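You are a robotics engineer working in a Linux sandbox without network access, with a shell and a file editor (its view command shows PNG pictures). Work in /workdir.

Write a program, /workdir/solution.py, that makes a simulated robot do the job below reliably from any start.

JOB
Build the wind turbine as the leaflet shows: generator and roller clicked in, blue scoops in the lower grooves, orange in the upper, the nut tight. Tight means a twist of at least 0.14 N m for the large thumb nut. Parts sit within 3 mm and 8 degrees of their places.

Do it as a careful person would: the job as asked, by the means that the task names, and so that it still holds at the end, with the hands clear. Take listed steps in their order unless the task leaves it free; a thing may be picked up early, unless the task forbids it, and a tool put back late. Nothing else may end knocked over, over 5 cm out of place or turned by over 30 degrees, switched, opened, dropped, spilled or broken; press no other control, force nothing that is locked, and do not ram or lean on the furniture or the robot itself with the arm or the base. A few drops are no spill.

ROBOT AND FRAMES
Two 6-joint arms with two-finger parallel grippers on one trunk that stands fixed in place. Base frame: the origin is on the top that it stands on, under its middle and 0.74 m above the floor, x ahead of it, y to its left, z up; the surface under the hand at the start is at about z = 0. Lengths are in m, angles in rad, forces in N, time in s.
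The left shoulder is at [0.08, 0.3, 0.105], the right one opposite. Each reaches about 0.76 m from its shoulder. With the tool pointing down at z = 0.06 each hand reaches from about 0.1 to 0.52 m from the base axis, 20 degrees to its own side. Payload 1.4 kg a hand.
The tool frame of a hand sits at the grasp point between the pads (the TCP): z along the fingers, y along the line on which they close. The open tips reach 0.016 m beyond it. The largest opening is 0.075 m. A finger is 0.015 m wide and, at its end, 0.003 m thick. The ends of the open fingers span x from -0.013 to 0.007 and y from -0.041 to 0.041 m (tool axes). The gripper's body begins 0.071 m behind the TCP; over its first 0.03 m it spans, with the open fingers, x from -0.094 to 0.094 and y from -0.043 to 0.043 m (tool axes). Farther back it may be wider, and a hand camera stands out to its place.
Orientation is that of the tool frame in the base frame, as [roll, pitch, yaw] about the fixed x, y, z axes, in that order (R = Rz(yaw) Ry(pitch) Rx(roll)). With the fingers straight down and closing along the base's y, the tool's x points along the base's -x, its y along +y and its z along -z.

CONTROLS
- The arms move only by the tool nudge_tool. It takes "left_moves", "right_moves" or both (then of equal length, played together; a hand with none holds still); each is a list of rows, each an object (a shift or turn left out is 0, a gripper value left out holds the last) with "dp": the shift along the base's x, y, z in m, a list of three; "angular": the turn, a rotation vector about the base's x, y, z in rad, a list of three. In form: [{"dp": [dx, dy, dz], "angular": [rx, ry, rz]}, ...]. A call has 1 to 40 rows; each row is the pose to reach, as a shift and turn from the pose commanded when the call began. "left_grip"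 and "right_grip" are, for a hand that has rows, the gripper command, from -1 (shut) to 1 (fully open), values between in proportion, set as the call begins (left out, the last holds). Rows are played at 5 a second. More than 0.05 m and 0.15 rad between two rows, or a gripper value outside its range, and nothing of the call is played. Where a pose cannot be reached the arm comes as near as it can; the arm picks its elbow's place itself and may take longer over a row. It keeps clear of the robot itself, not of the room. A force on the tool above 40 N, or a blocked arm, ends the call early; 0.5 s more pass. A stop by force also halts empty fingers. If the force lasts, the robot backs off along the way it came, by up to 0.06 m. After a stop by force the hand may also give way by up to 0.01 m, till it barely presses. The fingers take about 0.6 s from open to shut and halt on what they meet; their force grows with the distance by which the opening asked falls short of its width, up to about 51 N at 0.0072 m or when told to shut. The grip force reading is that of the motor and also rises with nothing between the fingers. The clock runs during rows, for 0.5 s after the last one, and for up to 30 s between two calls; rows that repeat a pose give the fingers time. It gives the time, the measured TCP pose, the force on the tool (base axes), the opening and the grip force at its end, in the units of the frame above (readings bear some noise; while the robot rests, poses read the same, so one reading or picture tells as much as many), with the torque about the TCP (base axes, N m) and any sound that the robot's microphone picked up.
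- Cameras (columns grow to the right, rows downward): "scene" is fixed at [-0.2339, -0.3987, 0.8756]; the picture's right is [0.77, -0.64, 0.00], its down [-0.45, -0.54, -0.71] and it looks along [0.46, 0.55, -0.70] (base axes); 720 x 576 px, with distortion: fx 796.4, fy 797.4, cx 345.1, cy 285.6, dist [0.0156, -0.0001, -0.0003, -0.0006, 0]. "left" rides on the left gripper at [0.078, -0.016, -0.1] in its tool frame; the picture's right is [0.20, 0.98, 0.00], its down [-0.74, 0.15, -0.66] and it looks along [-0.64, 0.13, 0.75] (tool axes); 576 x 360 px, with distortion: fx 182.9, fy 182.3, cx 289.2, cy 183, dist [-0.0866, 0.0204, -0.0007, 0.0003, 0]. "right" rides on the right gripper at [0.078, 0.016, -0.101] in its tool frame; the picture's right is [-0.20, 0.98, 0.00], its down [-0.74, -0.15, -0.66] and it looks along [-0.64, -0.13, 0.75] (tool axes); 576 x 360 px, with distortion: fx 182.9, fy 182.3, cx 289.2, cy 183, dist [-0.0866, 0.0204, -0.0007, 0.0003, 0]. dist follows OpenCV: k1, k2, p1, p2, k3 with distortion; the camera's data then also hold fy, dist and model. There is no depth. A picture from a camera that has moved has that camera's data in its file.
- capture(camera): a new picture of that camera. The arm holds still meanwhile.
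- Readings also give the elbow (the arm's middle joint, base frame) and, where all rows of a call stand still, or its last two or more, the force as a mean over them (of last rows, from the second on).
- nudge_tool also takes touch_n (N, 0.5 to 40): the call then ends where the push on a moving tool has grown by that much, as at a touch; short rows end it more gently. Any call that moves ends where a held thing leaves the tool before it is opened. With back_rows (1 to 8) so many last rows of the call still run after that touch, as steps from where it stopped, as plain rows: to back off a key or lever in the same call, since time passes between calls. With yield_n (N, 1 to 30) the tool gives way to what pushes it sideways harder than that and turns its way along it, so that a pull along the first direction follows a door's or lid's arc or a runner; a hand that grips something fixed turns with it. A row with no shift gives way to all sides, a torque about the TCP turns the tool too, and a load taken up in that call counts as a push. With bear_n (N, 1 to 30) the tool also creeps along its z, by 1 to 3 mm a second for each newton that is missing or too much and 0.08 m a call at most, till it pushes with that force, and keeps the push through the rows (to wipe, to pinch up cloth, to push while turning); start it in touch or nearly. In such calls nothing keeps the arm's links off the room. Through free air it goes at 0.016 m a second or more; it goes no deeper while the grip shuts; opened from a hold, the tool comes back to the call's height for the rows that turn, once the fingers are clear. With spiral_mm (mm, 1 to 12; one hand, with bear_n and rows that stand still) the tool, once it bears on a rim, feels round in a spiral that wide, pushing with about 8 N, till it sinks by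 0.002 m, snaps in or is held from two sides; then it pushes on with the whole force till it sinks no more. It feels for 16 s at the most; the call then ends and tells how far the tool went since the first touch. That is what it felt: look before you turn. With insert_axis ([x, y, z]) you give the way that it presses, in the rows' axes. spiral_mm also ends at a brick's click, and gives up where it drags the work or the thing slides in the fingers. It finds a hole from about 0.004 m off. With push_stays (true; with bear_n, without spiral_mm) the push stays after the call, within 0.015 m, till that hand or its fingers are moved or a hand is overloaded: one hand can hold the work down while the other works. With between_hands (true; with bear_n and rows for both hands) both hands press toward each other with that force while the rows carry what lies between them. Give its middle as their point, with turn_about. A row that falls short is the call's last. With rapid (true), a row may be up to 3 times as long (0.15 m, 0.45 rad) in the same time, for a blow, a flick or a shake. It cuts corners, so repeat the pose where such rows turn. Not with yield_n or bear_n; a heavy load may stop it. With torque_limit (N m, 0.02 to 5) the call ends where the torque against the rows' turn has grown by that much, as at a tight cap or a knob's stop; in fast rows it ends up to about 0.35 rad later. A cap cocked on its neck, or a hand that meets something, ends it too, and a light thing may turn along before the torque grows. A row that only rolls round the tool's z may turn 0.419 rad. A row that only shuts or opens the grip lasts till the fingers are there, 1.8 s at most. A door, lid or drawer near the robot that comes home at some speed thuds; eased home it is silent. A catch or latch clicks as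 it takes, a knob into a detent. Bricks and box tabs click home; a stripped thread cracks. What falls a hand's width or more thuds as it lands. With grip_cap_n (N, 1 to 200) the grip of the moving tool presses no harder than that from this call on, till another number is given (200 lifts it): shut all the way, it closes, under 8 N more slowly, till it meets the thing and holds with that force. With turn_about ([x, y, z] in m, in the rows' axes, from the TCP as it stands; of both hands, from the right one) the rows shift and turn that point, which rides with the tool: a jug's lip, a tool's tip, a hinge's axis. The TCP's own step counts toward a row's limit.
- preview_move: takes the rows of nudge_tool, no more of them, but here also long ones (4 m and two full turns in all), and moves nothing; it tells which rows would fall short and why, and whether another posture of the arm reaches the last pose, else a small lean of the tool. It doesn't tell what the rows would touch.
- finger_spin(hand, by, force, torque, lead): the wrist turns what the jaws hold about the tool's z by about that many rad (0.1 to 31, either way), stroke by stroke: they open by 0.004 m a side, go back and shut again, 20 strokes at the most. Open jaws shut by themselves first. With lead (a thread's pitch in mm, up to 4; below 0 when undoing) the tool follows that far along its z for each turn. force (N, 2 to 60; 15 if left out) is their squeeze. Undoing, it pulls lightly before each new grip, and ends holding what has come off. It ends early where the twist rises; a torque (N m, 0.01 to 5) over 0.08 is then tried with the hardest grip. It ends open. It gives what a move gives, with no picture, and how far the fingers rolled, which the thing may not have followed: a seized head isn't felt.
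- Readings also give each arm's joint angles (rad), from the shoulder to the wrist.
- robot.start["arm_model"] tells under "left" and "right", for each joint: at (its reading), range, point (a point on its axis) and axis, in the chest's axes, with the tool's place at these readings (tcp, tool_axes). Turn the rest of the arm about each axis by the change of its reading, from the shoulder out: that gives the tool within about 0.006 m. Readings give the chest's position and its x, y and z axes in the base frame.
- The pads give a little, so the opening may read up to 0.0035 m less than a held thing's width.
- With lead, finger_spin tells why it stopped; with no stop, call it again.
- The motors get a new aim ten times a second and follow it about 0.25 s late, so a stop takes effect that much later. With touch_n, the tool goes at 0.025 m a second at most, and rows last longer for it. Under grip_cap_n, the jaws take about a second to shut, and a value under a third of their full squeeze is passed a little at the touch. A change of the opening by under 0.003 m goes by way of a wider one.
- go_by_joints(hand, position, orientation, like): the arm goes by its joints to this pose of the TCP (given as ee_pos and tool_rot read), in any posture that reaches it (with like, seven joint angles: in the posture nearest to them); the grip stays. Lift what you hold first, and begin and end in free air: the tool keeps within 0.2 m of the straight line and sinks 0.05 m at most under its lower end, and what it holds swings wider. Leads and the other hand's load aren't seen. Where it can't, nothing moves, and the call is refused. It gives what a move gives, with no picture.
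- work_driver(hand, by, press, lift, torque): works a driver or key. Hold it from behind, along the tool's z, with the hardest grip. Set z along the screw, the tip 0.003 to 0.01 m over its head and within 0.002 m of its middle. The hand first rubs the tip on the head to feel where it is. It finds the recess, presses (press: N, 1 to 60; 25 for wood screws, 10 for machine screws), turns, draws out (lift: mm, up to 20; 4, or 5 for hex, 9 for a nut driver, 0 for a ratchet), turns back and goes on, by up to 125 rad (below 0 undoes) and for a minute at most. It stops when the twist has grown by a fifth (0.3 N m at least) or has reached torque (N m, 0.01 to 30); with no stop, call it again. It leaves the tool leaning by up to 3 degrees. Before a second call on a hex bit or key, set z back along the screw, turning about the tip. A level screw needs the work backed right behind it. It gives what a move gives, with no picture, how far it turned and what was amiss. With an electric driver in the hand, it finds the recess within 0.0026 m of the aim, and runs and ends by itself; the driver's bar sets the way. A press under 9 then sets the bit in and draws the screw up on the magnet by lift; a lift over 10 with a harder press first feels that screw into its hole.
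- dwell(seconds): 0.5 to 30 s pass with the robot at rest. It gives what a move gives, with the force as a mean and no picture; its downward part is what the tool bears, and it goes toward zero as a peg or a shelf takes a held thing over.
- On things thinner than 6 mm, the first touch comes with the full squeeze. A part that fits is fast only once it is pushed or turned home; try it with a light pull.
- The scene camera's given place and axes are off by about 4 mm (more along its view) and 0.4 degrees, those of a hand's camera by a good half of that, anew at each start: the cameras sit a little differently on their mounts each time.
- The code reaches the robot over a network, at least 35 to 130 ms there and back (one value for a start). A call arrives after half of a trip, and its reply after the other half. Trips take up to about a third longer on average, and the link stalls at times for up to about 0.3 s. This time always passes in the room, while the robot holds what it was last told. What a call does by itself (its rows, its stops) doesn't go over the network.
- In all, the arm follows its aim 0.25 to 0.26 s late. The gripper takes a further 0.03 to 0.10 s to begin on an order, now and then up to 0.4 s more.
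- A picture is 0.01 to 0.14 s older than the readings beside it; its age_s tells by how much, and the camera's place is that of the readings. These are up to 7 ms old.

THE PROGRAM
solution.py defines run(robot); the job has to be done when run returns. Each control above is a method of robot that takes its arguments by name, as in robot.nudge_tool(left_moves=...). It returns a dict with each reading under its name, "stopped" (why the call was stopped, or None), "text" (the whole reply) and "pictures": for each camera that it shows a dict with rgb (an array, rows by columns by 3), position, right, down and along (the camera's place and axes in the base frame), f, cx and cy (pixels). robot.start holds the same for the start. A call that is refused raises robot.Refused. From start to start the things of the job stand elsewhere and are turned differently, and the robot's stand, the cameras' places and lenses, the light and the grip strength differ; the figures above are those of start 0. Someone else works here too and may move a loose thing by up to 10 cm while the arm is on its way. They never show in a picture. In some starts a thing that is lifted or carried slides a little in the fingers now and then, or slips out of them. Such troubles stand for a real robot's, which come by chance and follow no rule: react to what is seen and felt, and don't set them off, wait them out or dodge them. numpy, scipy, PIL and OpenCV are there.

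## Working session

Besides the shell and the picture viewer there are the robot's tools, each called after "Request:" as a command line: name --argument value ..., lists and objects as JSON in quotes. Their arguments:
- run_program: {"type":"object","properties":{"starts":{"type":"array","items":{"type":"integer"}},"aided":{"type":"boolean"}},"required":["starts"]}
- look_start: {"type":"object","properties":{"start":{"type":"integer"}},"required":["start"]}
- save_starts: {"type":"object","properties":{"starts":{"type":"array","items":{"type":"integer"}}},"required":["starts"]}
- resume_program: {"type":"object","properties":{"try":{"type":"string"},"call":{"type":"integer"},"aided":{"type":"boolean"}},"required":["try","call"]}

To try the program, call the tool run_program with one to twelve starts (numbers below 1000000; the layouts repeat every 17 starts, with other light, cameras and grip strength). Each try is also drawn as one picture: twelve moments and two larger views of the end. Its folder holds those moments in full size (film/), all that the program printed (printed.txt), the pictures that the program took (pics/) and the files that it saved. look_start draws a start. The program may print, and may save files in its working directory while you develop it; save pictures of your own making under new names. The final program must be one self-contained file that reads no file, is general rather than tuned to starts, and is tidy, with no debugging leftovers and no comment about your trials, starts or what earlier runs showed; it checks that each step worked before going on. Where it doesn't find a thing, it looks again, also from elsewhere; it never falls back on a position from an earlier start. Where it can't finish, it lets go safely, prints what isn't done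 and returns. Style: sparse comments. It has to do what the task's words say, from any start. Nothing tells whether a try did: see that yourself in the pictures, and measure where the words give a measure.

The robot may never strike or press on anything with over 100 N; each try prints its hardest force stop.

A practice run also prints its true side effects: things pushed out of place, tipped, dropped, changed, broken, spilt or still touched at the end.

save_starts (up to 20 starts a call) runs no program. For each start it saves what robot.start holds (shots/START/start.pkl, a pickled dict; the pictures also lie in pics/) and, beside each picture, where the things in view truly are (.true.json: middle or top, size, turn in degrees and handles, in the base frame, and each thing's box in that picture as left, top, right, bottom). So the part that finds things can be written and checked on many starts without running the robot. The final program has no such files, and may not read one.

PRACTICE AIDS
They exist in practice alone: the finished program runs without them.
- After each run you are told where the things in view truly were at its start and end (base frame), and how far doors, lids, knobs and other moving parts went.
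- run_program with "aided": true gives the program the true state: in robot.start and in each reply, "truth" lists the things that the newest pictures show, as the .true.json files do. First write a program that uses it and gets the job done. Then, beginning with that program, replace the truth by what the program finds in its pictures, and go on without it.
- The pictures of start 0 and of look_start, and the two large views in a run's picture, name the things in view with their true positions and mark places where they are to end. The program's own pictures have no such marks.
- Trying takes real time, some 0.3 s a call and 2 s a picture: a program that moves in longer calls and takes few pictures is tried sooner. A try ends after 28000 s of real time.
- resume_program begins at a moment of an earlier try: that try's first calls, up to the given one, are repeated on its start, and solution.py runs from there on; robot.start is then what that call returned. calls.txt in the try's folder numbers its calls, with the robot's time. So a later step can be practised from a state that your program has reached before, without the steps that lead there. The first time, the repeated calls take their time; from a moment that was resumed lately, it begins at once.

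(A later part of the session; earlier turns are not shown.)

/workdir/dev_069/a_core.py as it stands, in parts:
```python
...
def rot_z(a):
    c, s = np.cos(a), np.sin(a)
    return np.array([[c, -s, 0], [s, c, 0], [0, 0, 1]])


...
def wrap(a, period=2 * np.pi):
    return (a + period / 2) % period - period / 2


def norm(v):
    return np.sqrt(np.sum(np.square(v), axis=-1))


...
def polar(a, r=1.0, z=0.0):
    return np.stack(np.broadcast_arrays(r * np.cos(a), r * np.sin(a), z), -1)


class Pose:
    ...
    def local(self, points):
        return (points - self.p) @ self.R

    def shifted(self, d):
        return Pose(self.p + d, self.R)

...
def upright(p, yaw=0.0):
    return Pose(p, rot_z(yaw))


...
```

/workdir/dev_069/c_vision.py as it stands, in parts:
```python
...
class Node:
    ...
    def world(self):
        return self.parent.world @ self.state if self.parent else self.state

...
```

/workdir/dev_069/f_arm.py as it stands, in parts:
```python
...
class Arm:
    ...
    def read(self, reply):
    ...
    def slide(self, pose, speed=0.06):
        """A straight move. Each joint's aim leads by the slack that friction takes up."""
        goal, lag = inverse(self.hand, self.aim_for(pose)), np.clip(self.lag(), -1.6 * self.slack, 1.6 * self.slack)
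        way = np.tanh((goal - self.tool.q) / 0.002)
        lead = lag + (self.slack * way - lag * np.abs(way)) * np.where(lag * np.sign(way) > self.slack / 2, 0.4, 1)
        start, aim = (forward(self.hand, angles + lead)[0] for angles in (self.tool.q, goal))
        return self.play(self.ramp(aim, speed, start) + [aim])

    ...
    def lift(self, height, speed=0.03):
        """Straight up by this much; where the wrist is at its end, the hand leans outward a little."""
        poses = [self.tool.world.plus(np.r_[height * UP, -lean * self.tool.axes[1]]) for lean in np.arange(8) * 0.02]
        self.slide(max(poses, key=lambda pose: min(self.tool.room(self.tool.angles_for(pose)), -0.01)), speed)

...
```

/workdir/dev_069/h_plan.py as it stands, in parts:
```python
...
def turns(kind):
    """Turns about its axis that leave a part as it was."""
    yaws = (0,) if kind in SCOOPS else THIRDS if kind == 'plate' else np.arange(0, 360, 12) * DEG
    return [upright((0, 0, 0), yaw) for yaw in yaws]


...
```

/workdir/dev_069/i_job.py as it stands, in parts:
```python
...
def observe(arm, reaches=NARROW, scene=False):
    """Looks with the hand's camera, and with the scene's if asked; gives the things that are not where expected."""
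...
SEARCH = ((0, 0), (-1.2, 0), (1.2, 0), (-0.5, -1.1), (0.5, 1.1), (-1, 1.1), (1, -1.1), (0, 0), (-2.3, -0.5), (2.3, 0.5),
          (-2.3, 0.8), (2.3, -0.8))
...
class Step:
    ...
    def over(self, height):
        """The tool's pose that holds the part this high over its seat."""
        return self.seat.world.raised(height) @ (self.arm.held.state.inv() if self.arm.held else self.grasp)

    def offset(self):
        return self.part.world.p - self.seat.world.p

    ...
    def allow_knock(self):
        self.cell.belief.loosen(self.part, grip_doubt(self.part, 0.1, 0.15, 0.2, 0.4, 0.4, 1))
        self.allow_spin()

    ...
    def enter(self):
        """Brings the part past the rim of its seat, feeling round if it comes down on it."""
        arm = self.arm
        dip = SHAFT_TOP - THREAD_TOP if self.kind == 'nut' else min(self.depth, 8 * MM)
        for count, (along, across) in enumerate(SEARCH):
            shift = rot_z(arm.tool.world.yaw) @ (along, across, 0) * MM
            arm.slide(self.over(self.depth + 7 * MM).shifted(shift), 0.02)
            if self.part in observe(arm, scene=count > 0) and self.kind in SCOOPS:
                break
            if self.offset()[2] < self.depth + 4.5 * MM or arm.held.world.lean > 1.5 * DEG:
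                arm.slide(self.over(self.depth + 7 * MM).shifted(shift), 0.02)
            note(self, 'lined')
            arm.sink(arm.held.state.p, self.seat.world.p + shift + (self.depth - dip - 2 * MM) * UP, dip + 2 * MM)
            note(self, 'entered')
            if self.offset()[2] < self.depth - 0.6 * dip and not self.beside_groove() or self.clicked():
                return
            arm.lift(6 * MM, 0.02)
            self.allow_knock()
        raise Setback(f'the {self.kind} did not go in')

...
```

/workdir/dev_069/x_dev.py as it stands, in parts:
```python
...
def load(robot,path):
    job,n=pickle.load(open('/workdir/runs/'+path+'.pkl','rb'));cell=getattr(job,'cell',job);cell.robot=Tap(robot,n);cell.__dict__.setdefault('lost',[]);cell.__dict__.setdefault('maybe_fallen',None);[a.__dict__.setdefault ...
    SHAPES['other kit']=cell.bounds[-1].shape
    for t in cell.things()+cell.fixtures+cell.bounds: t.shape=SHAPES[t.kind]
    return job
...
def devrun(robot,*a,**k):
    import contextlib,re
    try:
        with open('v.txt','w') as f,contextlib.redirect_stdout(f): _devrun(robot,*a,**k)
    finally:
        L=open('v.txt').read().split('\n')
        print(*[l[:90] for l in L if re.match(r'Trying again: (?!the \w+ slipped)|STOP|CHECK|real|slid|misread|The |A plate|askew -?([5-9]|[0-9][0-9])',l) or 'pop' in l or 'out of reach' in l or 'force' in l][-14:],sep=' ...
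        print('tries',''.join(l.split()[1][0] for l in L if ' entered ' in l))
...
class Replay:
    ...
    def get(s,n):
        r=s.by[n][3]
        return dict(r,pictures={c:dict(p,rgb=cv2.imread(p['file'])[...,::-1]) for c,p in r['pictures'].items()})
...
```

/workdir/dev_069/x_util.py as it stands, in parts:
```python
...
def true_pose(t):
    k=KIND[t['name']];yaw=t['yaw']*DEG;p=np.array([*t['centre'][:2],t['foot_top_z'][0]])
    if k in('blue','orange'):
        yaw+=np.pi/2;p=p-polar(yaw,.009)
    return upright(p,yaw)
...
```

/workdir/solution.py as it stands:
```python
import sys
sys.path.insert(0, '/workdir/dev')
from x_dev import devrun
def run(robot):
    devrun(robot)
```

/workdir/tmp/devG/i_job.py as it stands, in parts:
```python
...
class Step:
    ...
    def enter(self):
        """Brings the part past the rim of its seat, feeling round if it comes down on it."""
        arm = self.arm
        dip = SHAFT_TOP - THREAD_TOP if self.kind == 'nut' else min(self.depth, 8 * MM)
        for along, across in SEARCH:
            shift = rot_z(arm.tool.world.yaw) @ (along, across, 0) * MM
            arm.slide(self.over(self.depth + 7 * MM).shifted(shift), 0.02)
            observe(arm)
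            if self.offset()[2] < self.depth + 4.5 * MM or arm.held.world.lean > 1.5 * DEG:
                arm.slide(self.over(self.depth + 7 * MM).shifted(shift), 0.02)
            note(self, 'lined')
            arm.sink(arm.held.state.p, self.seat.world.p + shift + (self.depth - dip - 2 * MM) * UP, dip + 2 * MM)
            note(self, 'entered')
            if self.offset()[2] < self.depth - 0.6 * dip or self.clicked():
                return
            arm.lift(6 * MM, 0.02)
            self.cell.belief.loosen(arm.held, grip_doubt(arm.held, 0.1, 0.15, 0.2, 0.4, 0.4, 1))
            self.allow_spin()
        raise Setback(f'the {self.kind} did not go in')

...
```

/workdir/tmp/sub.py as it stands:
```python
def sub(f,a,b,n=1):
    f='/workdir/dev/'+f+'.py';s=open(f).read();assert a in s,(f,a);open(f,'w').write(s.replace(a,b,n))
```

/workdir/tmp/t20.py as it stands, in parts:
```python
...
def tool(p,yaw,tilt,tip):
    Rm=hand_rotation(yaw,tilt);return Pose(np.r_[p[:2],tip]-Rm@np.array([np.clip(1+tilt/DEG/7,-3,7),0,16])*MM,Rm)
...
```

View /workdir/tmp/a.png

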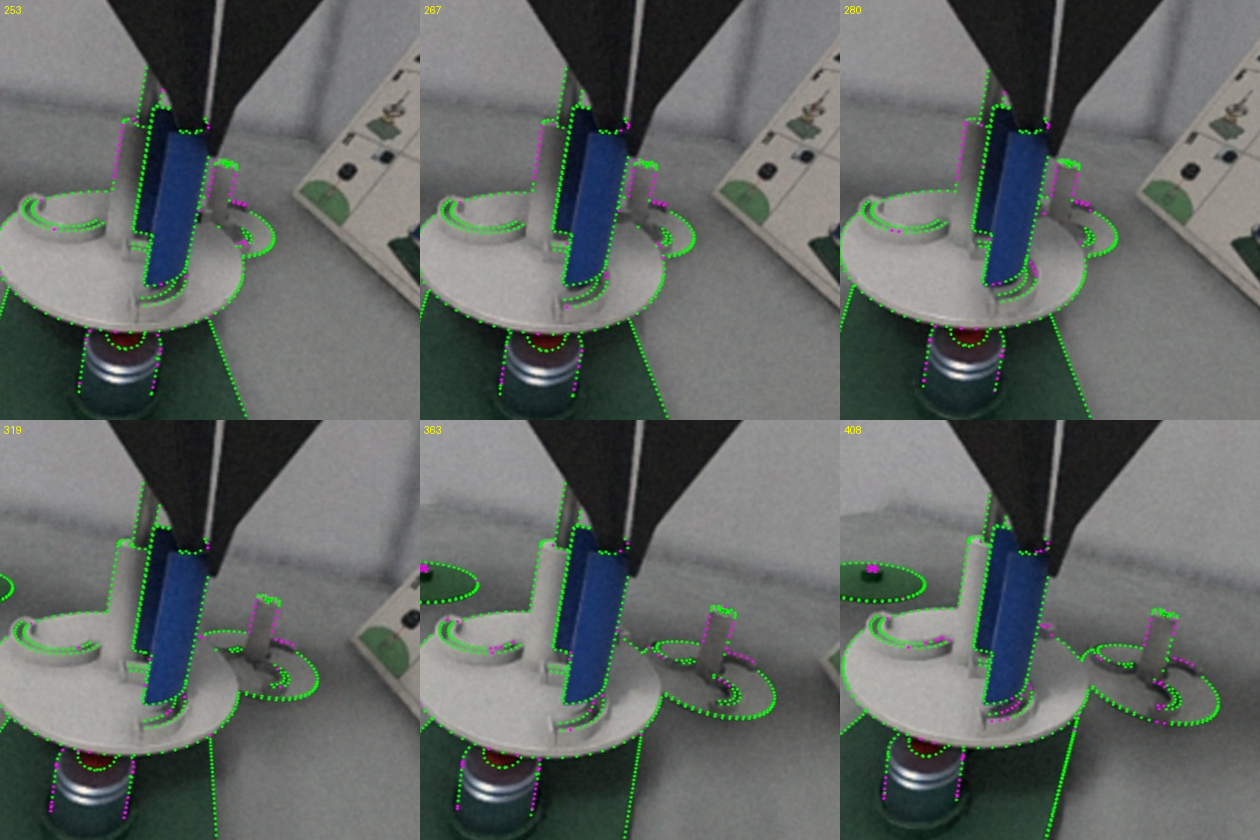

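```bash
cd /workdir && cat > tmp/t92.py <<'E'
"""true scoop pose in the true groove's frame during pecks"""
import sys,pickle,glob,re;sys.path.insert(0,'/workdir/dev')
from x_dev import *
np.set_printoptions(suppress=True,linewidth=200,precision=1)
rows=[]
for d in sorted(glob.glob('/workdir/runs/*/v.txt')):
    run=d.split('/')[-2]
    if not int(sys.argv[1])<=int(run[:3])<=int(sys.argv[2]): continue
    L=open(d).read().split('\n')
    if any('test drop' in l for l in L): continue
    f=open(d[:-5]+'log.pkl','rb');P={}
    while f.peek(1):
        n,name,k,r=pickle.load(f);P[n]=r
    k=0
    for l in L:
        if l.startswith('plan'): k=0;plan=l.split('tilt')[1].split('spot')[0]
        m=re.match(r'\[(\d+)\] (blue|orange) (lined|entered) off (\S+) (\S+) (\S+) \| err (\S+) (\S+)',l)
        if not m: continue
        n,off=int(m[1]),np.array([m[4],m[5],m[6]],float)
        if m[3]=='lined': n0,off0=n,off;continue
        z=.087 if m[2]=='blue' else .143;out=[]
        for i in range(n0+1,n+1):
            T=P[i].get('truth') or []
            pl=[t for t in T if 'plate' in t['name'] and abs(t['centre'][2]-z)<.004];sc=[t for t in T if m[2] in t['name'] and t['centre'][2]>z+.0045]
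            if pl and sc:
                G=min((upright(pl[0]['centre'],true_pose(pl[0]).yaw)@t@GROOVE for t in turns('plate')),key=lambda g:norm((g.p-sc[0]['centre'])[:2]))
                out.append((*(G.local(np.array(sc[0]['centre']))[:2]*1e3-(9,0)),wrap(true_pose(sc[0]).yaw-G.yaw,2*np.pi)/DEG,sc[0]['tilt'],pl[0]['tilt'],sc[0]['centre'][2]*1e3-z*1e3,pl[0]['yaw']))
        if out:
            o=np.array(out);j=np.argmax(np.r_[o[:-1,5]<7.5,True]);rows.append((run,m[2],k,off[2]<2.5,*o[j]))
            if not off[2]<2.5 or k: print(run,n,m[2],k,plan,'OK' if off[2]<2.5 else '--',o[j],'end',o[-1])
        k+=1
for kind in SCOOPS:
  for ok in (True,False):
    v=np.array([r[4:] for r in rows if r[1]==kind and r[3]==ok and r[2]==0]);print(kind,ok,len(v),v.mean(0),v.std(0))
E
python3 tmp/t92.py 63 69
```

```text
063_start183 401 blue 0  7 arc 18  -- [ -0.1   0.2  -2.    1.    0.    7.  -89. ] end [ -0.1   0.9  -3.    1.    1.    5.  -88. ]
063_start183 421 blue 1  7 arc 18  OK [ -0.3  -2.1  -1.    0.    0.    7.  -89. ] end [ -0.3  -2.1  -1.    0.    0.    6.  -89. ]
063_start185 356 blue 0  40 arc -36  -- [ 1.5  2.8 -2.   2.   0.   7.  31. ] end [ 2.1  2.2 -5.   2.   1.   6.  34. ]
063_start185 369 blue 1  40 arc -36  -- [ 3.1  2.1 -5.   1.   0.   7.  34. ] end [ 4.  1. -5.  1.  1.  5. 34.]
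063_start185 389 blue 2  40 arc -36  OK [-1.5  1.2 -1.   1.   0.   7.  35. ] end [ 0.5  1.1 -1.   1.   0.   6.  35. ]
063_start185 461 blue 0  7 arc 18  -- [-1.3  0.4 -2.   1.   0.   7.  37. ] end [-1.3  0.4 -2.   1.   0.   6.  37. ]
063_start185 476 blue 1  7 arc 18  -- [-1.1 -1.  -2.   1.   0.   7.  37. ] end [-1.9 -0.4 -2.   1.   1.   5.  37. ]
063_start185 490 blue 2  7 arc 18  -- [-1.7  3.2 -2.   1.   0.   7.  37. ] end [-2.3  2.4 -2.   1.   1.   5.  37. ]
063_start185 504 blue 3  7 arc 18  -- [-1.1 -1.  -3.   2.   0.   7.  37. ] end [-0.5 -0.2 -3.   2.   0.   5.  37. ]
063_start185 519 blue 4  7 arc 18  -- [-3.   0.9 -2.   1.   0.   7.  36. ] end [-2.4  1.7 -2.   1.   1.   5.  36. ]
063_start185 534 blue 5  7 arc 18  -- [-2.7 -0.5 -2.   1.   0.   7.  36. ] end [-2.1  0.3 -2.   1.   1.   5.  36. ]
063_start185 549 blue 6  7 arc 18  -- [-0.2  1.3 -3.   2.   0.   7.  36. ] end [ 0.4  2.1 -3.   2.   1.   5.  36. ]
063_start185 564 blue 7  7 arc 18  -- [-2.1  0.3 -2.   2.   0.   7.  36. ] end [-1.6  1.1 -3.   2.   1.   5.  36. ]
063_start185 579 blue 8  7 arc 18  -- [-1.9 -1.1 -3.   4.   0.   7.  36. ] end [-1.4 -1.  -2.   5.   1.   6.  35. ]
063_start185 593 blue 9  7 arc 18  -- [-3.7  2.2 -5.   4.   0.   7.  37. ] end [-4.1  2.1 -6.   4.   0.   6.  38. ]
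063_start185 608 blue 10  7 arc 18  -- [-2.1 -0.6 -8.   6.   0.   7.  40. ] end [-2.1 -0.6 -8.   6.   1.   6.  40. ]
063_start185 618 blue 11  7 arc 18  -- [-3.5  1.3 -4.   5.   0.   7.  41. ] end [-3.3  2.  -5.   5.   0.   8.  42. ]
063_start185 668 blue 0  0 arc 53  -- [-2.1  1.1 -3.   1.   0.   7.  44. ] end [-1.4  0.4 -3.   1.   1.   5.  44. ]
063_start185 687 blue 1  0 arc 53  OK [-0.7 -0.3 -2.   0.   0.   7.  44. ] end [-1.4 -1.  -2.   0.   0.   6.  44. ]
063_start186 276 blue 0  40 arc -21  -- [  0.   2.   0.   1.   0.   7. -90.] end [  1.   2.   0.   2.   1.   5. -90.]
063_start186 288 blue 1  40 arc -21  -- [ -1.   2.   0.   1.   0.   7. -90.] end [ -0.4   2.5  -3.    2.    1.    5.  -87. ]
063_start186 307 blue 2  40 arc -21  OK [ -0.1  -0.3  -2.    2.    0.    7.  -88. ] end [  0.9  -0.4  -2.    2.    0.    5.  -88. ]
063_start187 283 blue 0  40 arc -21  -- [ -0.6   1.4  -1.    1.    0.    7.  -90. ] end [  0.2   3.1  -2.    2.    1.    5.  -89. ]
063_start187 295 blue 1  40 arc -21  OK [  0.8  -0.   -2.    0.    0.    6.  -89. ] end [  1.2   1.3  -2.    0.    0.    5.  -89. ]
063_start187 380 blue 0  7 arc 18  -- [ -0.1   0.9  -2.    0.    0.    7.  -88. ] end [ -0.1   0.9  -2.    1.    1.    5.  -88. ]
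063_start187 400 blue 1  7 arc 18  OK [  0.2  -0.5  -2.    0.    0.    7.  -88. ] end [ -1.2  -0.8  -2.    0.    0.    7.  -88. ]
063_start190 378 blue 0  40 arc 39  -- [ -0.4   0.8  -3.    1.    0.    7.  150. ] end [ -1.3   1.3  -3.    1.    0.    5.  150. ]
063_start190 389 blue 1  40 arc 39  -- [ -1.3   0.6  -2.    2.    0.    7.  149. ] end [ -0.8   1.5  -2.    2.    0.    7.  149. ]
063_start190 409 blue 2  40 arc 39  OK [ -0.   -1.3  -2.    1.    0.    7.  149. ] end [ -0.   -1.3  -2.    1.    0.    5.  149. ]
063_start197 593 blue 0  7 arc 18  -- [ -1.    0.7  -2.    1.    0.    7.  151. ] end [ -1.    0.7  -2.    2.    1.    5.  151. ]
063_start197 613 blue 1  7 arc 18  OK [ -0.6  -0.7  -2.    1.    0.    6.  151. ] end [ -0.1   0.2  -2.    1.    0.    5.  151. ]
069_start214 416 blue 0  4 arc 20  -- [ -0.4   0.8  -1.    1.    0.    7.  150. ] end [ -0.4   0.8  -1.    1.    1.    5.  150. ]
069_start214 436 blue 1  4 arc 20  OK [ -1.4  -0.9  -1.    0.    0.    7.  150. ] end [ -1.4  -0.9  -1.    0.    0.    6.  150. ]
069_start215 389 blue 0  4 arc 20  -- [-1.   0.7 -2.   1.   0.   7.  31. ] end [-1.   0.7 -2.   1.   1.   5.  31. ]
069_start215 410 blue 1  4 arc 20  OK [-0.6 -0.7 -2.   0.   0.   6.  31. ] end [-1.1 -1.6 -2.   0.   0.   6.  31. ]
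069_start215 545 orange 0  40 arc 39  -- [   0.5    2.2   -1.     1.     0.     6.  -151. ] end [  -1.5    2.4    1.     1.     1.     5.  -153. ]
069_start215 565 orange 1  40 arc 39  OK [   1.5    1.5    1.     0.     0.     7.  -153. ] end [  -0.5    1.4    1.     0.     0.     5.  -153. ]
069_start216 303 blue 0  40 arc 9  -- [  1.1  -3.4  -1.    1.    0.    6.  -90. ] end [  1.1  -3.4  -1.    1.    0.    6.  -90. ]
069_start216 320 blue 1  40 arc 9  OK [ -0.6   1.4  -1.    1.    0.    6.  -90. ] end [ -0.6   1.4  -1.    1.    0.    5.  -90. ]
069_start216 432 blue 0  4 arc 20  -- [ -1.3   0.6  -1.    2.    0.    7.  -91. ] end [ -0.8   1.5  -1.    2.    1.    5.  -91. ]
069_start216 449 blue 1  4 arc 20  -- [ -0.9  -0.8  -1.    2.    0.    7.  -91. ] end [ -0.9  -0.8  -2.    2.    1.    5.  -91. ]
069_start216 466 blue 2  4 arc 20  -- [ -0.3   2.3  -1.    2.    0.    7.  -91. ] end [ -0.3   2.3  -1.    2.    1.    5.  -91. ]
069_start216 486 blue 3  4 arc 20  OK [  0.5  -0.4  -2.    2.    0.    7.  -91. ] end [ -0.9  -0.8  -2.    2.    0.    6.  -91. ]
069_start220 263 blue 0  40 arc -21  -- [  0.   1.   1.   2.   0.   7. -90.] end [  2.5   1.8   0.    2.    1.    5.  -89. ]
069_start220 276 blue 1  40 arc -21  -- [ -0.5   0.8  -1.    2.    0.    6.  -89. ] end [  1.1   1.8  -6.    2.    1.    5.  -84. ]
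069_start220 288 blue 2  40 arc -21  -- [ -3.3  -1.8  -5.    2.    0.    6.  -84. ] end [  0.2  -1.3 -10.    2.    1.    6.  -79. ]
069_start220 301 blue 3  40 arc -21  -- [ -1.4   1.   -4.    1.    0.    7.  -79. ] end [  1.7   0.8  -6.    2.    1.    6.  -77. ]
069_start220 315 blue 4  40 arc -21  -- [  0.5  -2.3  -3.    2.    0.    7.  -76. ] end [  3.5  -1.   -6.    2.    1.    5.  -73. ]
069_start220 329 blue 5  40 arc -21  -- [  0.6  -0.1  -3.    2.    0.    7.  -73. ] end [  1.3   0.4  -4.    2.    0.    5.  -72. ]
069_start220 344 blue 6  40 arc -21  -- [ -1.7  -1.1  -2.    2.    1.    6.  -71. ] end [ -0.4  -0.8  -6.    3.    1.    6.  -67. ]
069_start220 359 blue 7  40 arc -21  -- [ -0.4  -0.8  -4.    2.    0.    7.  -67. ] end [  1.   -0.3  -4.    2.    0.    5.  -67. ]
069_start220 374 blue 8  40 arc -21  -- [  0.3   3.2   1.    2.    0.    6.  -67. ] end [  2.4   2.4  -4.    2.    1.    6.  -62. ]
069_start220 387 blue 9  40 arc -21  -- [ -1.3  -2.4  -4.    2.    0.    7.  -62. ] end [  1.3  -3.8  -4.    2.    1.    5.  -62. ]
069_start220 404 blue 10  40 arc -21  -- [  2.4   2.4   0.    2.    0.    7.  -62. ] end [  2.8   1.7  -1.    2.    1.    5.  -61. ]
069_start220 425 blue 11  40 arc -21  OK [ -0.8  -1.5   1.    2.    0.    7.  -62. ] end [ -1.7  -1.    1.    2.    0.    5.  -62. ]
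069_start222 538 orange 0  20 arc 7  -- [  -0.9    0.    -2.     1.     0.     7.  -150. ] end [  -0.7   -1.2   -1.     1.     1.     5.  -151. ]
069_start222 552 orange 1  20 arc 7  -- [  -0.7   -1.2   -1.     1.     0.     6.  -151. ] end [  -0.7   -1.2   -1.     1.     1.     5.  -151. ]
069_start222 573 orange 2  20 arc 7  OK [  -0.1    1.5   -1.     1.     0.     5.  -151. ] end [  -0.1    1.5   -1.     1.     1.     5.  -151. ]
blue True 60 [  0.1   0.1  -0.8   0.7   0.    6.7 -33.9] [ 0.7  0.6  1.   0.6  0.   0.5 88.9]
blue False 14 [-0.4  0.7 -1.5  1.1  0.   6.9 -2.4] [ 0.9  1.3  1.1  0.5  0.   0.3 96.1]
orange True 70 [  0.2   0.3  -0.1   0.5   0.    6.8 -48.6] [  0.6   0.6   1.1   0.6   0.    0.4 102.1]
orange False 2 [  -0.2    1.1   -1.5    1.     0.     6.5 -150.5] [0.7 1.1 0.5 0.  0.  0.5 0.5]
```

```bash
cd /workdir && PYTHONPATH=tmp python3 - <<'E'
from sub import sub
sub('i_job','''        for count, (along, across) in enumerate(SEARCH):
            shift = rot_z(arm.tool.world.yaw) @ (along, across, 0) * MM
            arm.slide(self.over(self.depth + 7 * MM).shifted(shift), 0.02)
            if self.part in observe(arm, scene=count > 0) and self.kind in SCOOPS:
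                break
''','''        for along, across in SEARCH:
            shift = rot_z(arm.tool.world.yaw) @ (along, across, 0) * MM
            arm.slide(self.over(self.depth + 7 * MM).shifted(shift), 0.02)
            if self.part in observe(arm) and self.kind in SCOOPS:
                break
''')
sub('i_job','''            arm.lift(6 * MM, 0.02)
            self.allow_knock()
''','''            arm.lift(max(self.depth + 0.011 - self.offset()[2], 4 * MM), 0.02)
            self.allow_knock()
            observe(arm, scene=True)
''')
E
cat stub_multi.py; grep -n "SAVED s5\|SAVED s7" runs/069_start220/v.txt runs/069_start216/v.txt; cat dev/h_plan.py
```

```text
import sys
sys.path.insert(0, '/workdir/dev')
from x_dev import *
def run(robot):
    """resumes from whichever saved state has this time"""
    import glob,re
    for f in sorted(glob.glob('/workdir/runs/0[5-9]*/v.txt'))[::-1]:
        for tag,n,t in re.findall(r'SAVED (\w+) at call (\d+) t([\d.]+)',open(f).read())[::-1]:
            if -.3<robot.start['time']-float(t)<60:
                state=f.split('/')[-2]+'/state_'+tag;cell=pickle.load(open('/workdir/runs/'+state+'.pkl','rb'))[0]
                if all(norm(a.reading.p-robot.start[a.hand+'_ee_pos'])<.002 for a in cell.arms if a.hand+'_ee_pos' in robot.start):
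                    print(state);return devrun(robot,state=state,upto=len(cell.fitted)+1)
    print('no state',robot.start['time'])
runs/069_start220/v.txt:71:SAVED s5 at call 230 t272.6
runs/069_start220/v.txt:137:SAVED s7 at call 486 t512.1
runs/069_start216/v.txt:82:SAVED s5 at call 275 t331.2
runs/069_start216/v.txt:108:SAVED s7 at call 370 t438.0
from g_cell import *


# --------------------------------------------------------- choosing grasps

# Width between the pads and height of the finger tips on the part (mm); squeeze (N); leans of the hand (degrees),
# the best first; and leans that are good enough to move the part on the table.
Hold = collections.namedtuple('Hold', 'width tip squeeze tilts spare_tilts')
HOLDS = {
    'generator': Hold(28, 12, 40, (0, 10, 20), (35, 50)),
    'roller': Hold(14, 2, 40, (10, 0, 20), (35, 50)),
    'bearing': Hold(22, 1, 25, (45, 40, 35), (30, 25, 10, 0)),
    'wheel': Hold(56, 1.5, 25, (45, 40, 35), (30, 25, 10, 0)),
    'plate': Hold(18, 43, 40, (37, 42, 20), (0, 55)),
    'blue': Hold(2, 42, 30, (30, 4, 40, 20, 8, 0), (50, 60)),
    'orange': Hold(2, 42, 30, (30, 40, 20, 10, 0), (50, 60)),
    'disc': Hold(18, 4, 40, (22, 30, 38), (10, 0)),
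    'nut': Hold(30, 2.5, 25, (25, 32, 40), (10, 0)),
    'scoop across': Hold(36, 36, 20, (), ()),
    'scoop endwise': Hold(52, 26, 20, (), ()),
}
PINCH = np.array([0, 0, 0.012])
Plan = collections.namedtuple('Plan', 'cost part arm grasp spot', defaults=[None] * 3)


def grasp_pose(point, yaw, tilt):
    """The tool's pose that has the lowest point of the finger tips at this point of a part."""
    R = hand_rotation(yaw, tilt)
    forward_by = min(7, 1 + tilt / DEG / 7)
    return Pose(point - R @ (forward_by, 0, 16) * MM + (7 - forward_by) * MM * np.sin(tilt) * UP, R)


def grasps(kind):
    """Ways to hold a part as (cost, the tool's pose in the part's frame)."""
    hold = HOLDS[kind]
    for rank, tilt in enumerate(np.array(hold.tilts + hold.spare_tilts) * DEG):
        spare = 7 * (rank >= len(hold.tilts))
        if kind in SCOOPS:
            for arc, side in itertools.product(np.linspace(-45, 45, 7) * DEG, (-1, 1)):
                yaw = arc + side * np.pi / 2
                pinch = polar(arc, 15.4, hold.tip) + polar(yaw, 5.5 * tilt - 3.6)
                yield 0.3 * rank + arc ** 2 + spare, grasp_pose(pinch * MM, yaw, tilt)
        else:
            for yaw in np.arange(0, 120, 15) * DEG if kind == 'plate' else (0,):
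                yield 0.5 * rank + spare, grasp_pose(hold.tip * MM * UP, yaw, tilt)


def lies(part):
    return part.world.lean > 35 * DEG


def held_as(part, grasp):
    if part.kind in SCOOPS and lies(part):
        return 'scoop endwise' if abs(grasp.R[2, 1]) > 0.7 else 'scoop across'
    return part.kind


def side_grasps(part):
    """Ways to hold a lying part: across its axis and, a scoop, also by its ends."""
    pinches = [((0, 0, HOLDS[part.kind].tip + 4.5), 0)]
    if part.kind in SCOOPS:
        walls = [point for point in polar(np.array([-1.2, 0, 1.2]), 15, 26) if part.world.R[2, 0] * (point[0] - 9) > 0]
        pinches = [((4.5, 0, 40.5), 0), ((4.5, 0, 14), 0)] + [(point, np.pi / 2) for point in walls]
    for (pinch, yaw), side, tilt in itertools.product(pinches, (0, np.pi), (-40, -32, -20, 0, 25, 40, 48)):
        R = hand_rotation(heading(part.world.R[:, 2]) + yaw + side, tilt * DEG)
        if not yaw or abs(tilt) < 30:
            yield part.world.inv() @ Pose(part.world(MM * np.array(pinch)) - R @ PINCH, R)


def seated(kind, grasp):
    """The grasp once the pads have shut: they tip a scoop's curved wall a little outward."""
    pinch = grasp(PINCH)
    tip = np.cross(unit(pinch * (1, 1, 0)), UP) * (2 * DEG if kind in SCOOPS else 0)
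    return Pose(pinch, rot_exp(tip)) @ Pose(-pinch) @ grasp


def turns(kind):
    """Turns about its axis that leave a part as it was."""
    yaws = (0,) if kind in SCOOPS else THIRDS if kind == 'plate' else np.arange(0, 360, 12) * DEG
    return [upright((0, 0, 0), yaw) for yaw in yaws]


def open_gap(kind):
    return min((HOLDS[kind].width + 16) * MM, WIDEST)


def release_gap(kind):
    return (HOLDS[kind].width + 8) * MM


def hover_height(kind):
    return SHAPES[kind].height + (12 - HOLDS[kind].tip) * MM


def effort(arm, poses, rises, obstacles, gap, slack=1.0):
    """How awkward each tool pose is, taken at each of these heights above it; infinite where it can't be taken."""
    postures = [[arm.tool.angles_for(pose.raised(dz)) for dz in rises] for pose in poses]
    room = np.array([min(map(arm.tool.room, column)) for column in postures])
    costs, within = np.full(len(poses), np.inf), np.flatnonzero(room > 0.04 * slack)
    if len(within):
        free = arm.clearance([q for i in within for q in postures[i]], obstacles, gap).reshape(len(within), -1).min(1)
        twisted = np.array([[*postures[i][0][4:], 15 * poses[i].R[2, 1]] for i in within])
        costs[within] = 0.1 / room[within] + 8 * MM / np.clip(free, MM, 0.03) + 0.15 * norm(twisted) ** 2
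        costs[within] += np.where(free > 2.5 * MM * slack, [arm.dislike(poses[i]) for i in within], np.inf)
    return costs


def easiest(arm, places, holds, rises, obstacles, gap):
    """For each grasp, the least effort among these poses of the part, and the number of that pose."""
    poses = [place @ grasp for grasp in holds for place in places]
    costs = effort(arm, poses, rises, obstacles, gap).reshape(len(holds), -1)
    return costs.min(1), costs.argmin(1)


def free_spots(cell, kind, without, count=10):
    """Places on the table that have room for a part and lie well within the reach of the building arm."""
    root = arm_root(cell.arms[0].hand) * (1, 1, 0)
    spots = root + polar(np.arange(-80, 81, 5)[:, None] * DEG, np.arange(0.22, 0.47, 0.03), 0.01).reshape(-1, 3)
    room = np.min([solid.distance(thing.world.local(spots)) for thing in cell.fixtures + cell.bounds + cell.things()
                   if thing is not without for solid in thing.shape.solids], axis=0) - SHAPES[kind].radius
    merit = np.where(room > 0.015, np.minimum(room, 0.06) - 0.1 * norm(spots - cell.base.world.p), -np.inf)
    chosen = []
    while len(chosen) < count and np.isfinite(merit.max()):
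        chosen.append(spots[merit.argmax()] * (1, 1, 0))
        merit[norm(spots - chosen[-1]) < 0.08] = -np.inf
    return chosen


def standing(kind, spots):
    """Different poses of a part on these spots."""
    span = 360 if kind in SCOOPS else 120 if kind == 'plate' else 1
    return [upright(spot, yaw) for spot in spots for yaw in np.arange(0, span, 30) * DEG]


def table_efforts(arm, part, poses, holds):
    """The least effort for each pose of a part on the table and each grasp, and the turn that goes with it."""
    kind, obstacles = part.kind, [thing for thing in arm.cell.obstacles() if thing is not part]
    results = [easiest(arm, [pose @ turn for turn in turns(kind)], holds,
                       np.linspace(min(pose.p[2], 5 * MM), hover_height(kind), 3), obstacles, open_gap(kind))
               for pose in poses]
    return np.array([costs for costs, _ in results]), np.array([turn for _, turn in results])


def cheapest(plans):
    return min(plans, key=lambda plan: plan.cost)


def plan_righting(cell, part):
    """The easiest way to stand a lying part up, or else to lay it where that can be done next."""
    kind, root = part.kind, arm_root(cell.arms[0].hand)
    if kind in (*SCOOPS, 'roller') and part.world.R[:2, 2] @ (part.world.p - root)[:2] > 0:
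        part.state = part.state @ Pose(part.shape.height * UP, rot_x(np.pi))
    stood = rot_y(-part.world.lean) @ rot_z(-heading(part.world.R[:, 2])) @ part.world.R
    leans = {0: 0, 90: 8} if kind in SCOOPS else {0: 0, 12: 1, 24: 3, 90: 8}
    poses, pose_costs = [part.world], [np.inf]
    for spot, lean, yaw in itertools.product(free_spots(cell, kind, part, 6), leans, np.arange(-6, 6) * np.pi / 6):
        poses.append(resting(kind, spot, rot_z(heading(root - spot) + yaw) @ rot_y(lean * DEG) @ stood))
        pose_costs.append(leans[lean] + 2 * abs(yaw) * (lean == 90) + 2 * norm(spot - part.world.p))
    ways = list(itertools.product(cell.arms, side_grasps(part)))
    setting = (3 * MM, hover_height(kind)), [thing for thing in cell.obstacles() if thing is not part]
    efforts = np.array([effort(arm, [pose @ grasp for pose in poses], *setting, open_gap(held_as(part, grasp)))
                        + 1.5 * cell.arms.index(arm) for arm, grasp in ways])
    lying = np.array([pose.lean > 35 * DEG for pose in poses])
    onward = (efforts + np.where(lying, np.inf, efforts + pose_costs).min(1, keepdims=True)).min(0)
    totals = efforts[:, :1] + efforts + pose_costs + np.where(lying, onward, 0)
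    way, end = np.unravel_index(totals.argmin(), totals.shape)
    return Plan(totals.min(), part, *ways[way], poses[end])


def plan_relay(arm, part, poses, onward_costs):
    """The easiest way for an arm to move a standing part to one of these poses."""
    own_costs, holds = zip(*grasps(part.kind))
    (costs,), (turn,) = table_efforts(arm, part, [part.world], holds)
    if not poses or np.isinf(costs.min()):
        return Plan(np.inf, part)
    firsts = np.argsort(costs + 0.3 * np.minimum(own_costs, 2))[:3]
    totals = table_efforts(arm, part, poses, [holds[i] for i in firsts])[0] + costs[firsts]
    totals += (onward_costs + 2 * norm([pose.p - part.world.p for pose in poses]))[:, None]
    spot, first = np.unravel_index(totals.argmin(), totals.shape)
    return Plan(totals.min(), part, arm, turns(part.kind)[turn[firsts[first]]] @ holds[firsts[first]], poses[spot])


def plan_clearing(cell, part):
    """The easiest way to take a close neighbour away from a part that is hemmed in."""
    plans, middle = [Plan(np.inf, part)], part.world(part.shape.middle)
    for other in cell.loose:
        between = norm(other.world.p - middle) - other.shape.radius
        if other is not part and not lies(other) and between < 0.08:
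            spots = [s for s in free_spots(cell, other.kind, other) if norm(s - middle) > other.shape.radius + 0.1]
            plans += [plan_relay(arm, other, standing(other.kind, spots), 100 * between) for arm in cell.arms]
    return cheapest(plans)


def plan_fetch(cell, kind, holds, later_costs):
    """The easiest way to get a part into the building hand: at once, or by way of a spot on the table."""
    builder, plans, finals = cell.arms[0], [], np.argsort(later_costs)[:2]
    parts = [part for part in cell.loose if part.kind == kind]
    for part in parts:
        if lies(part):
            return plan_righting(cell, part)
        (costs,), (turn,) = table_efforts(builder, part, [part.world], holds)
        best = np.argmin(costs + later_costs)
        plans.append(Plan((costs + later_costs)[best], part, builder, turns(kind)[turn[best]] @ holds[best]))
    for (arm, detour), part in itertools.product(zip(cell.arms, (3, 6)), parts):
        if cheapest(plans).cost < later_costs.min() + detour + 1.5:
            break
        poses = standing(kind, free_spots(cell, kind, part))
        if poses:
            onward = table_efforts(builder, part, poses, [holds[i] for i in finals])[0] + later_costs[finals]
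            plans.append(plan_relay(arm, part, poses, onward.min(1) + detour))
    return cheapest(plans)
```

```bash
cd /workdir && cp stub_multi.py solution.py
```

```text
(no output)
```

Request:
resume_program --try "069_start220" --call 230 --aided true

```text
start 220: the program ran to its end; ended at 328 s after 43 calls; force stops 0; side effects: none; picture: runs/070_start220/film.png
truly, at the start (base frame, m): ball bearing middle [0.208, 0.478, 0.004], turned -49.0 degrees; drive wheel middle [0.44, 0.743, 0.007], turned -159.0 degrees; rotor plate middle [0.438, 0.615, 0.028], turned -87.0 degrees; blue scoop middle [0.366, 0.33, 0.026], turned -96.0 degrees; blue scoop middle [0.292, 0.329, 0.026], turned -30.0 degrees; blue scoop middle [0.444, 0.318, 0.026], turned -82.0 degrees; rotor plate middle [0.48, 0.49, 0.028], turned -87.0 degrees; orange scoop middle [0.307, 0.378, 0.026], turned 29.0 degrees; orange scoop middle [0.269, 0.217, 0.026], turned 30.0 degrees; orange scoop middle [0.431, 0.166, 0.026], turned -49.0 degrees; rotor disc middle [0.168, 0.655, 0.007], turned -27.0 degrees; generator middle [0.161, 0.381, 0.018], turned -114.0 degrees; drive roller middle [0.133, 0.165, 0.006], turned 36.0 degrees; large thumb nut middle [0.331, 0.227, 0.008], turned 137.0 degrees; buggy chassis middle [0.455, -0.21, 0.028], turned -90.0 degrees; roof panel middle [0.485, -0.388, 0.014], turned -90.0 degrees
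truly, at the end (base frame, m): rotor plate middle [0.438, 0.615, 0.028], turned -87.0 degrees; blue scoop middle [0.355, 0.446, 0.087], turned -89.0 degrees; blue scoop middle [0.292, 0.329, 0.026], turned -30.0 degrees; blue scoop middle [0.444, 0.318, 0.026], turned -82.0 degrees; rotor plate middle [0.345, 0.475, 0.086], turned -89.0 degrees; orange scoop middle [0.307, 0.378, 0.026], turned 29.0 degrees; orange scoop middle [0.269, 0.217, 0.026], turned 30.0 degrees; orange scoop middle [0.431, 0.166, 0.026], turned -49.0 degrees; rotor disc middle [0.168, 0.655, 0.007], turned -27.0 degrees; generator middle [0.345, 0.44, 0.034], turned 127.0 degrees; drive roller middle [0.345, 0.44, 0.048], turned 2.0 degrees; large thumb nut middle [0.331, 0.227, 0.008], turned 137.0 degrees
069_start220/state_s5
real 76 clicks 2
tries b
```

Request:
resume_program --try "069_start216" --call 370 --aided true

```text
start 216: the program ran to its end; ended at 561 s after 107 calls; force stops 0; side effects: none; picture: runs/071_start216/film.png
truly, at the start (base frame, m): ball bearing middle [0.157, 0.087, 0.004], turned -126.0 degrees; drive wheel middle [0.193, 0.208, 0.007], turned -169.0 degrees; rotor plate middle [0.437, 0.386, 0.028], turned -51.0 degrees; blue scoop middle [0.209, 0.053, 0.026], turned -97.0 degrees; blue scoop middle [0.394, -0.016, 0.026], turned 95.0 degrees; blue scoop middle [0.409, -0.094, 0.026], turned 96.0 degrees; rotor plate middle [0.476, 0.19, 0.028], turned -89.0 degrees; orange scoop middle [0.347, 0.047, 0.026], turned -40.0 degrees; orange scoop middle [0.499, 0.032, 0.026], turned 163.0 degrees; orange scoop middle [0.201, -0.099, 0.026], turned 34.0 degrees; rotor disc middle [0.277, 0.539, 0.007], turned -2.0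 degrees; generator middle [0.332, -0.014, 0.018], turned -165.0 degrees; drive roller middle [0.08, 0.034, 0.006], turned -80.0 degrees; large thumb nut middle [0.313, -0.107, 0.008], turned -164.0 degrees; axle keeper middle [0.395, -0.32, 0.005], turned -90.0 degrees; axle keeper middle [0.395, -0.26, 0.005], turned -90.0 degrees
truly, at the end (base frame, m): rotor plate middle [0.437, 0.386, 0.028], turned -51.0 degrees; blue scoop middle [0.353, 0.144, 0.087], turned -91.0 degrees; blue scoop middle [0.366, 0.197, 0.087], turned 32.0 degrees; blue scoop middle [0.315, 0.182, 0.087], turned 149.0 degrees; rotor plate middle [0.345, 0.175, 0.086], turned -91.0 degrees; orange scoop middle [0.347, 0.047, 0.026], turned -40.0 degrees; orange scoop middle [0.499, 0.032, 0.026], turned 163.0 degrees; orange scoop middle [0.201, -0.099, 0.026], turned 34.0 degrees; rotor disc middle [0.277, 0.539, 0.007], turned -2.0 degrees; generator middle [0.345, 0.14, 0.034], turned -79.0 degrees; drive roller middle [0.345, 0.14, 0.048], turned 3.0 degrees; large thumb nut middle [0.313, -0.107, 0.008], turned -164.0 degrees; roof panel middle [0.485, -0.688, 0.014], turned -90.0 degrees; buggy chassis middle [0.455, -0.51, 0.028], turned -90.0 degrees
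069_start216/state_s7
real 144 clicks 2
tries bbb
```

```bash
cd /workdir && cat > stub_miss.py <<'E'
import sys
sys.path.insert(0, '/workdir/dev')
from x_dev import *
import i_job
def run(robot):
    rng=np.random.default_rng(int(abs(robot.start['left_ee_pos'][0])*1e4))
    class Missing:
        def __iter__(self): return iter((tuple(polar(rng.uniform(0,6.28),3)[:2]),)+SEARCH)
    i_job.SEARCH=Missing()
    devrun(robot)
E
cp stub_miss.py solution.py
```

```text
(no output)
```

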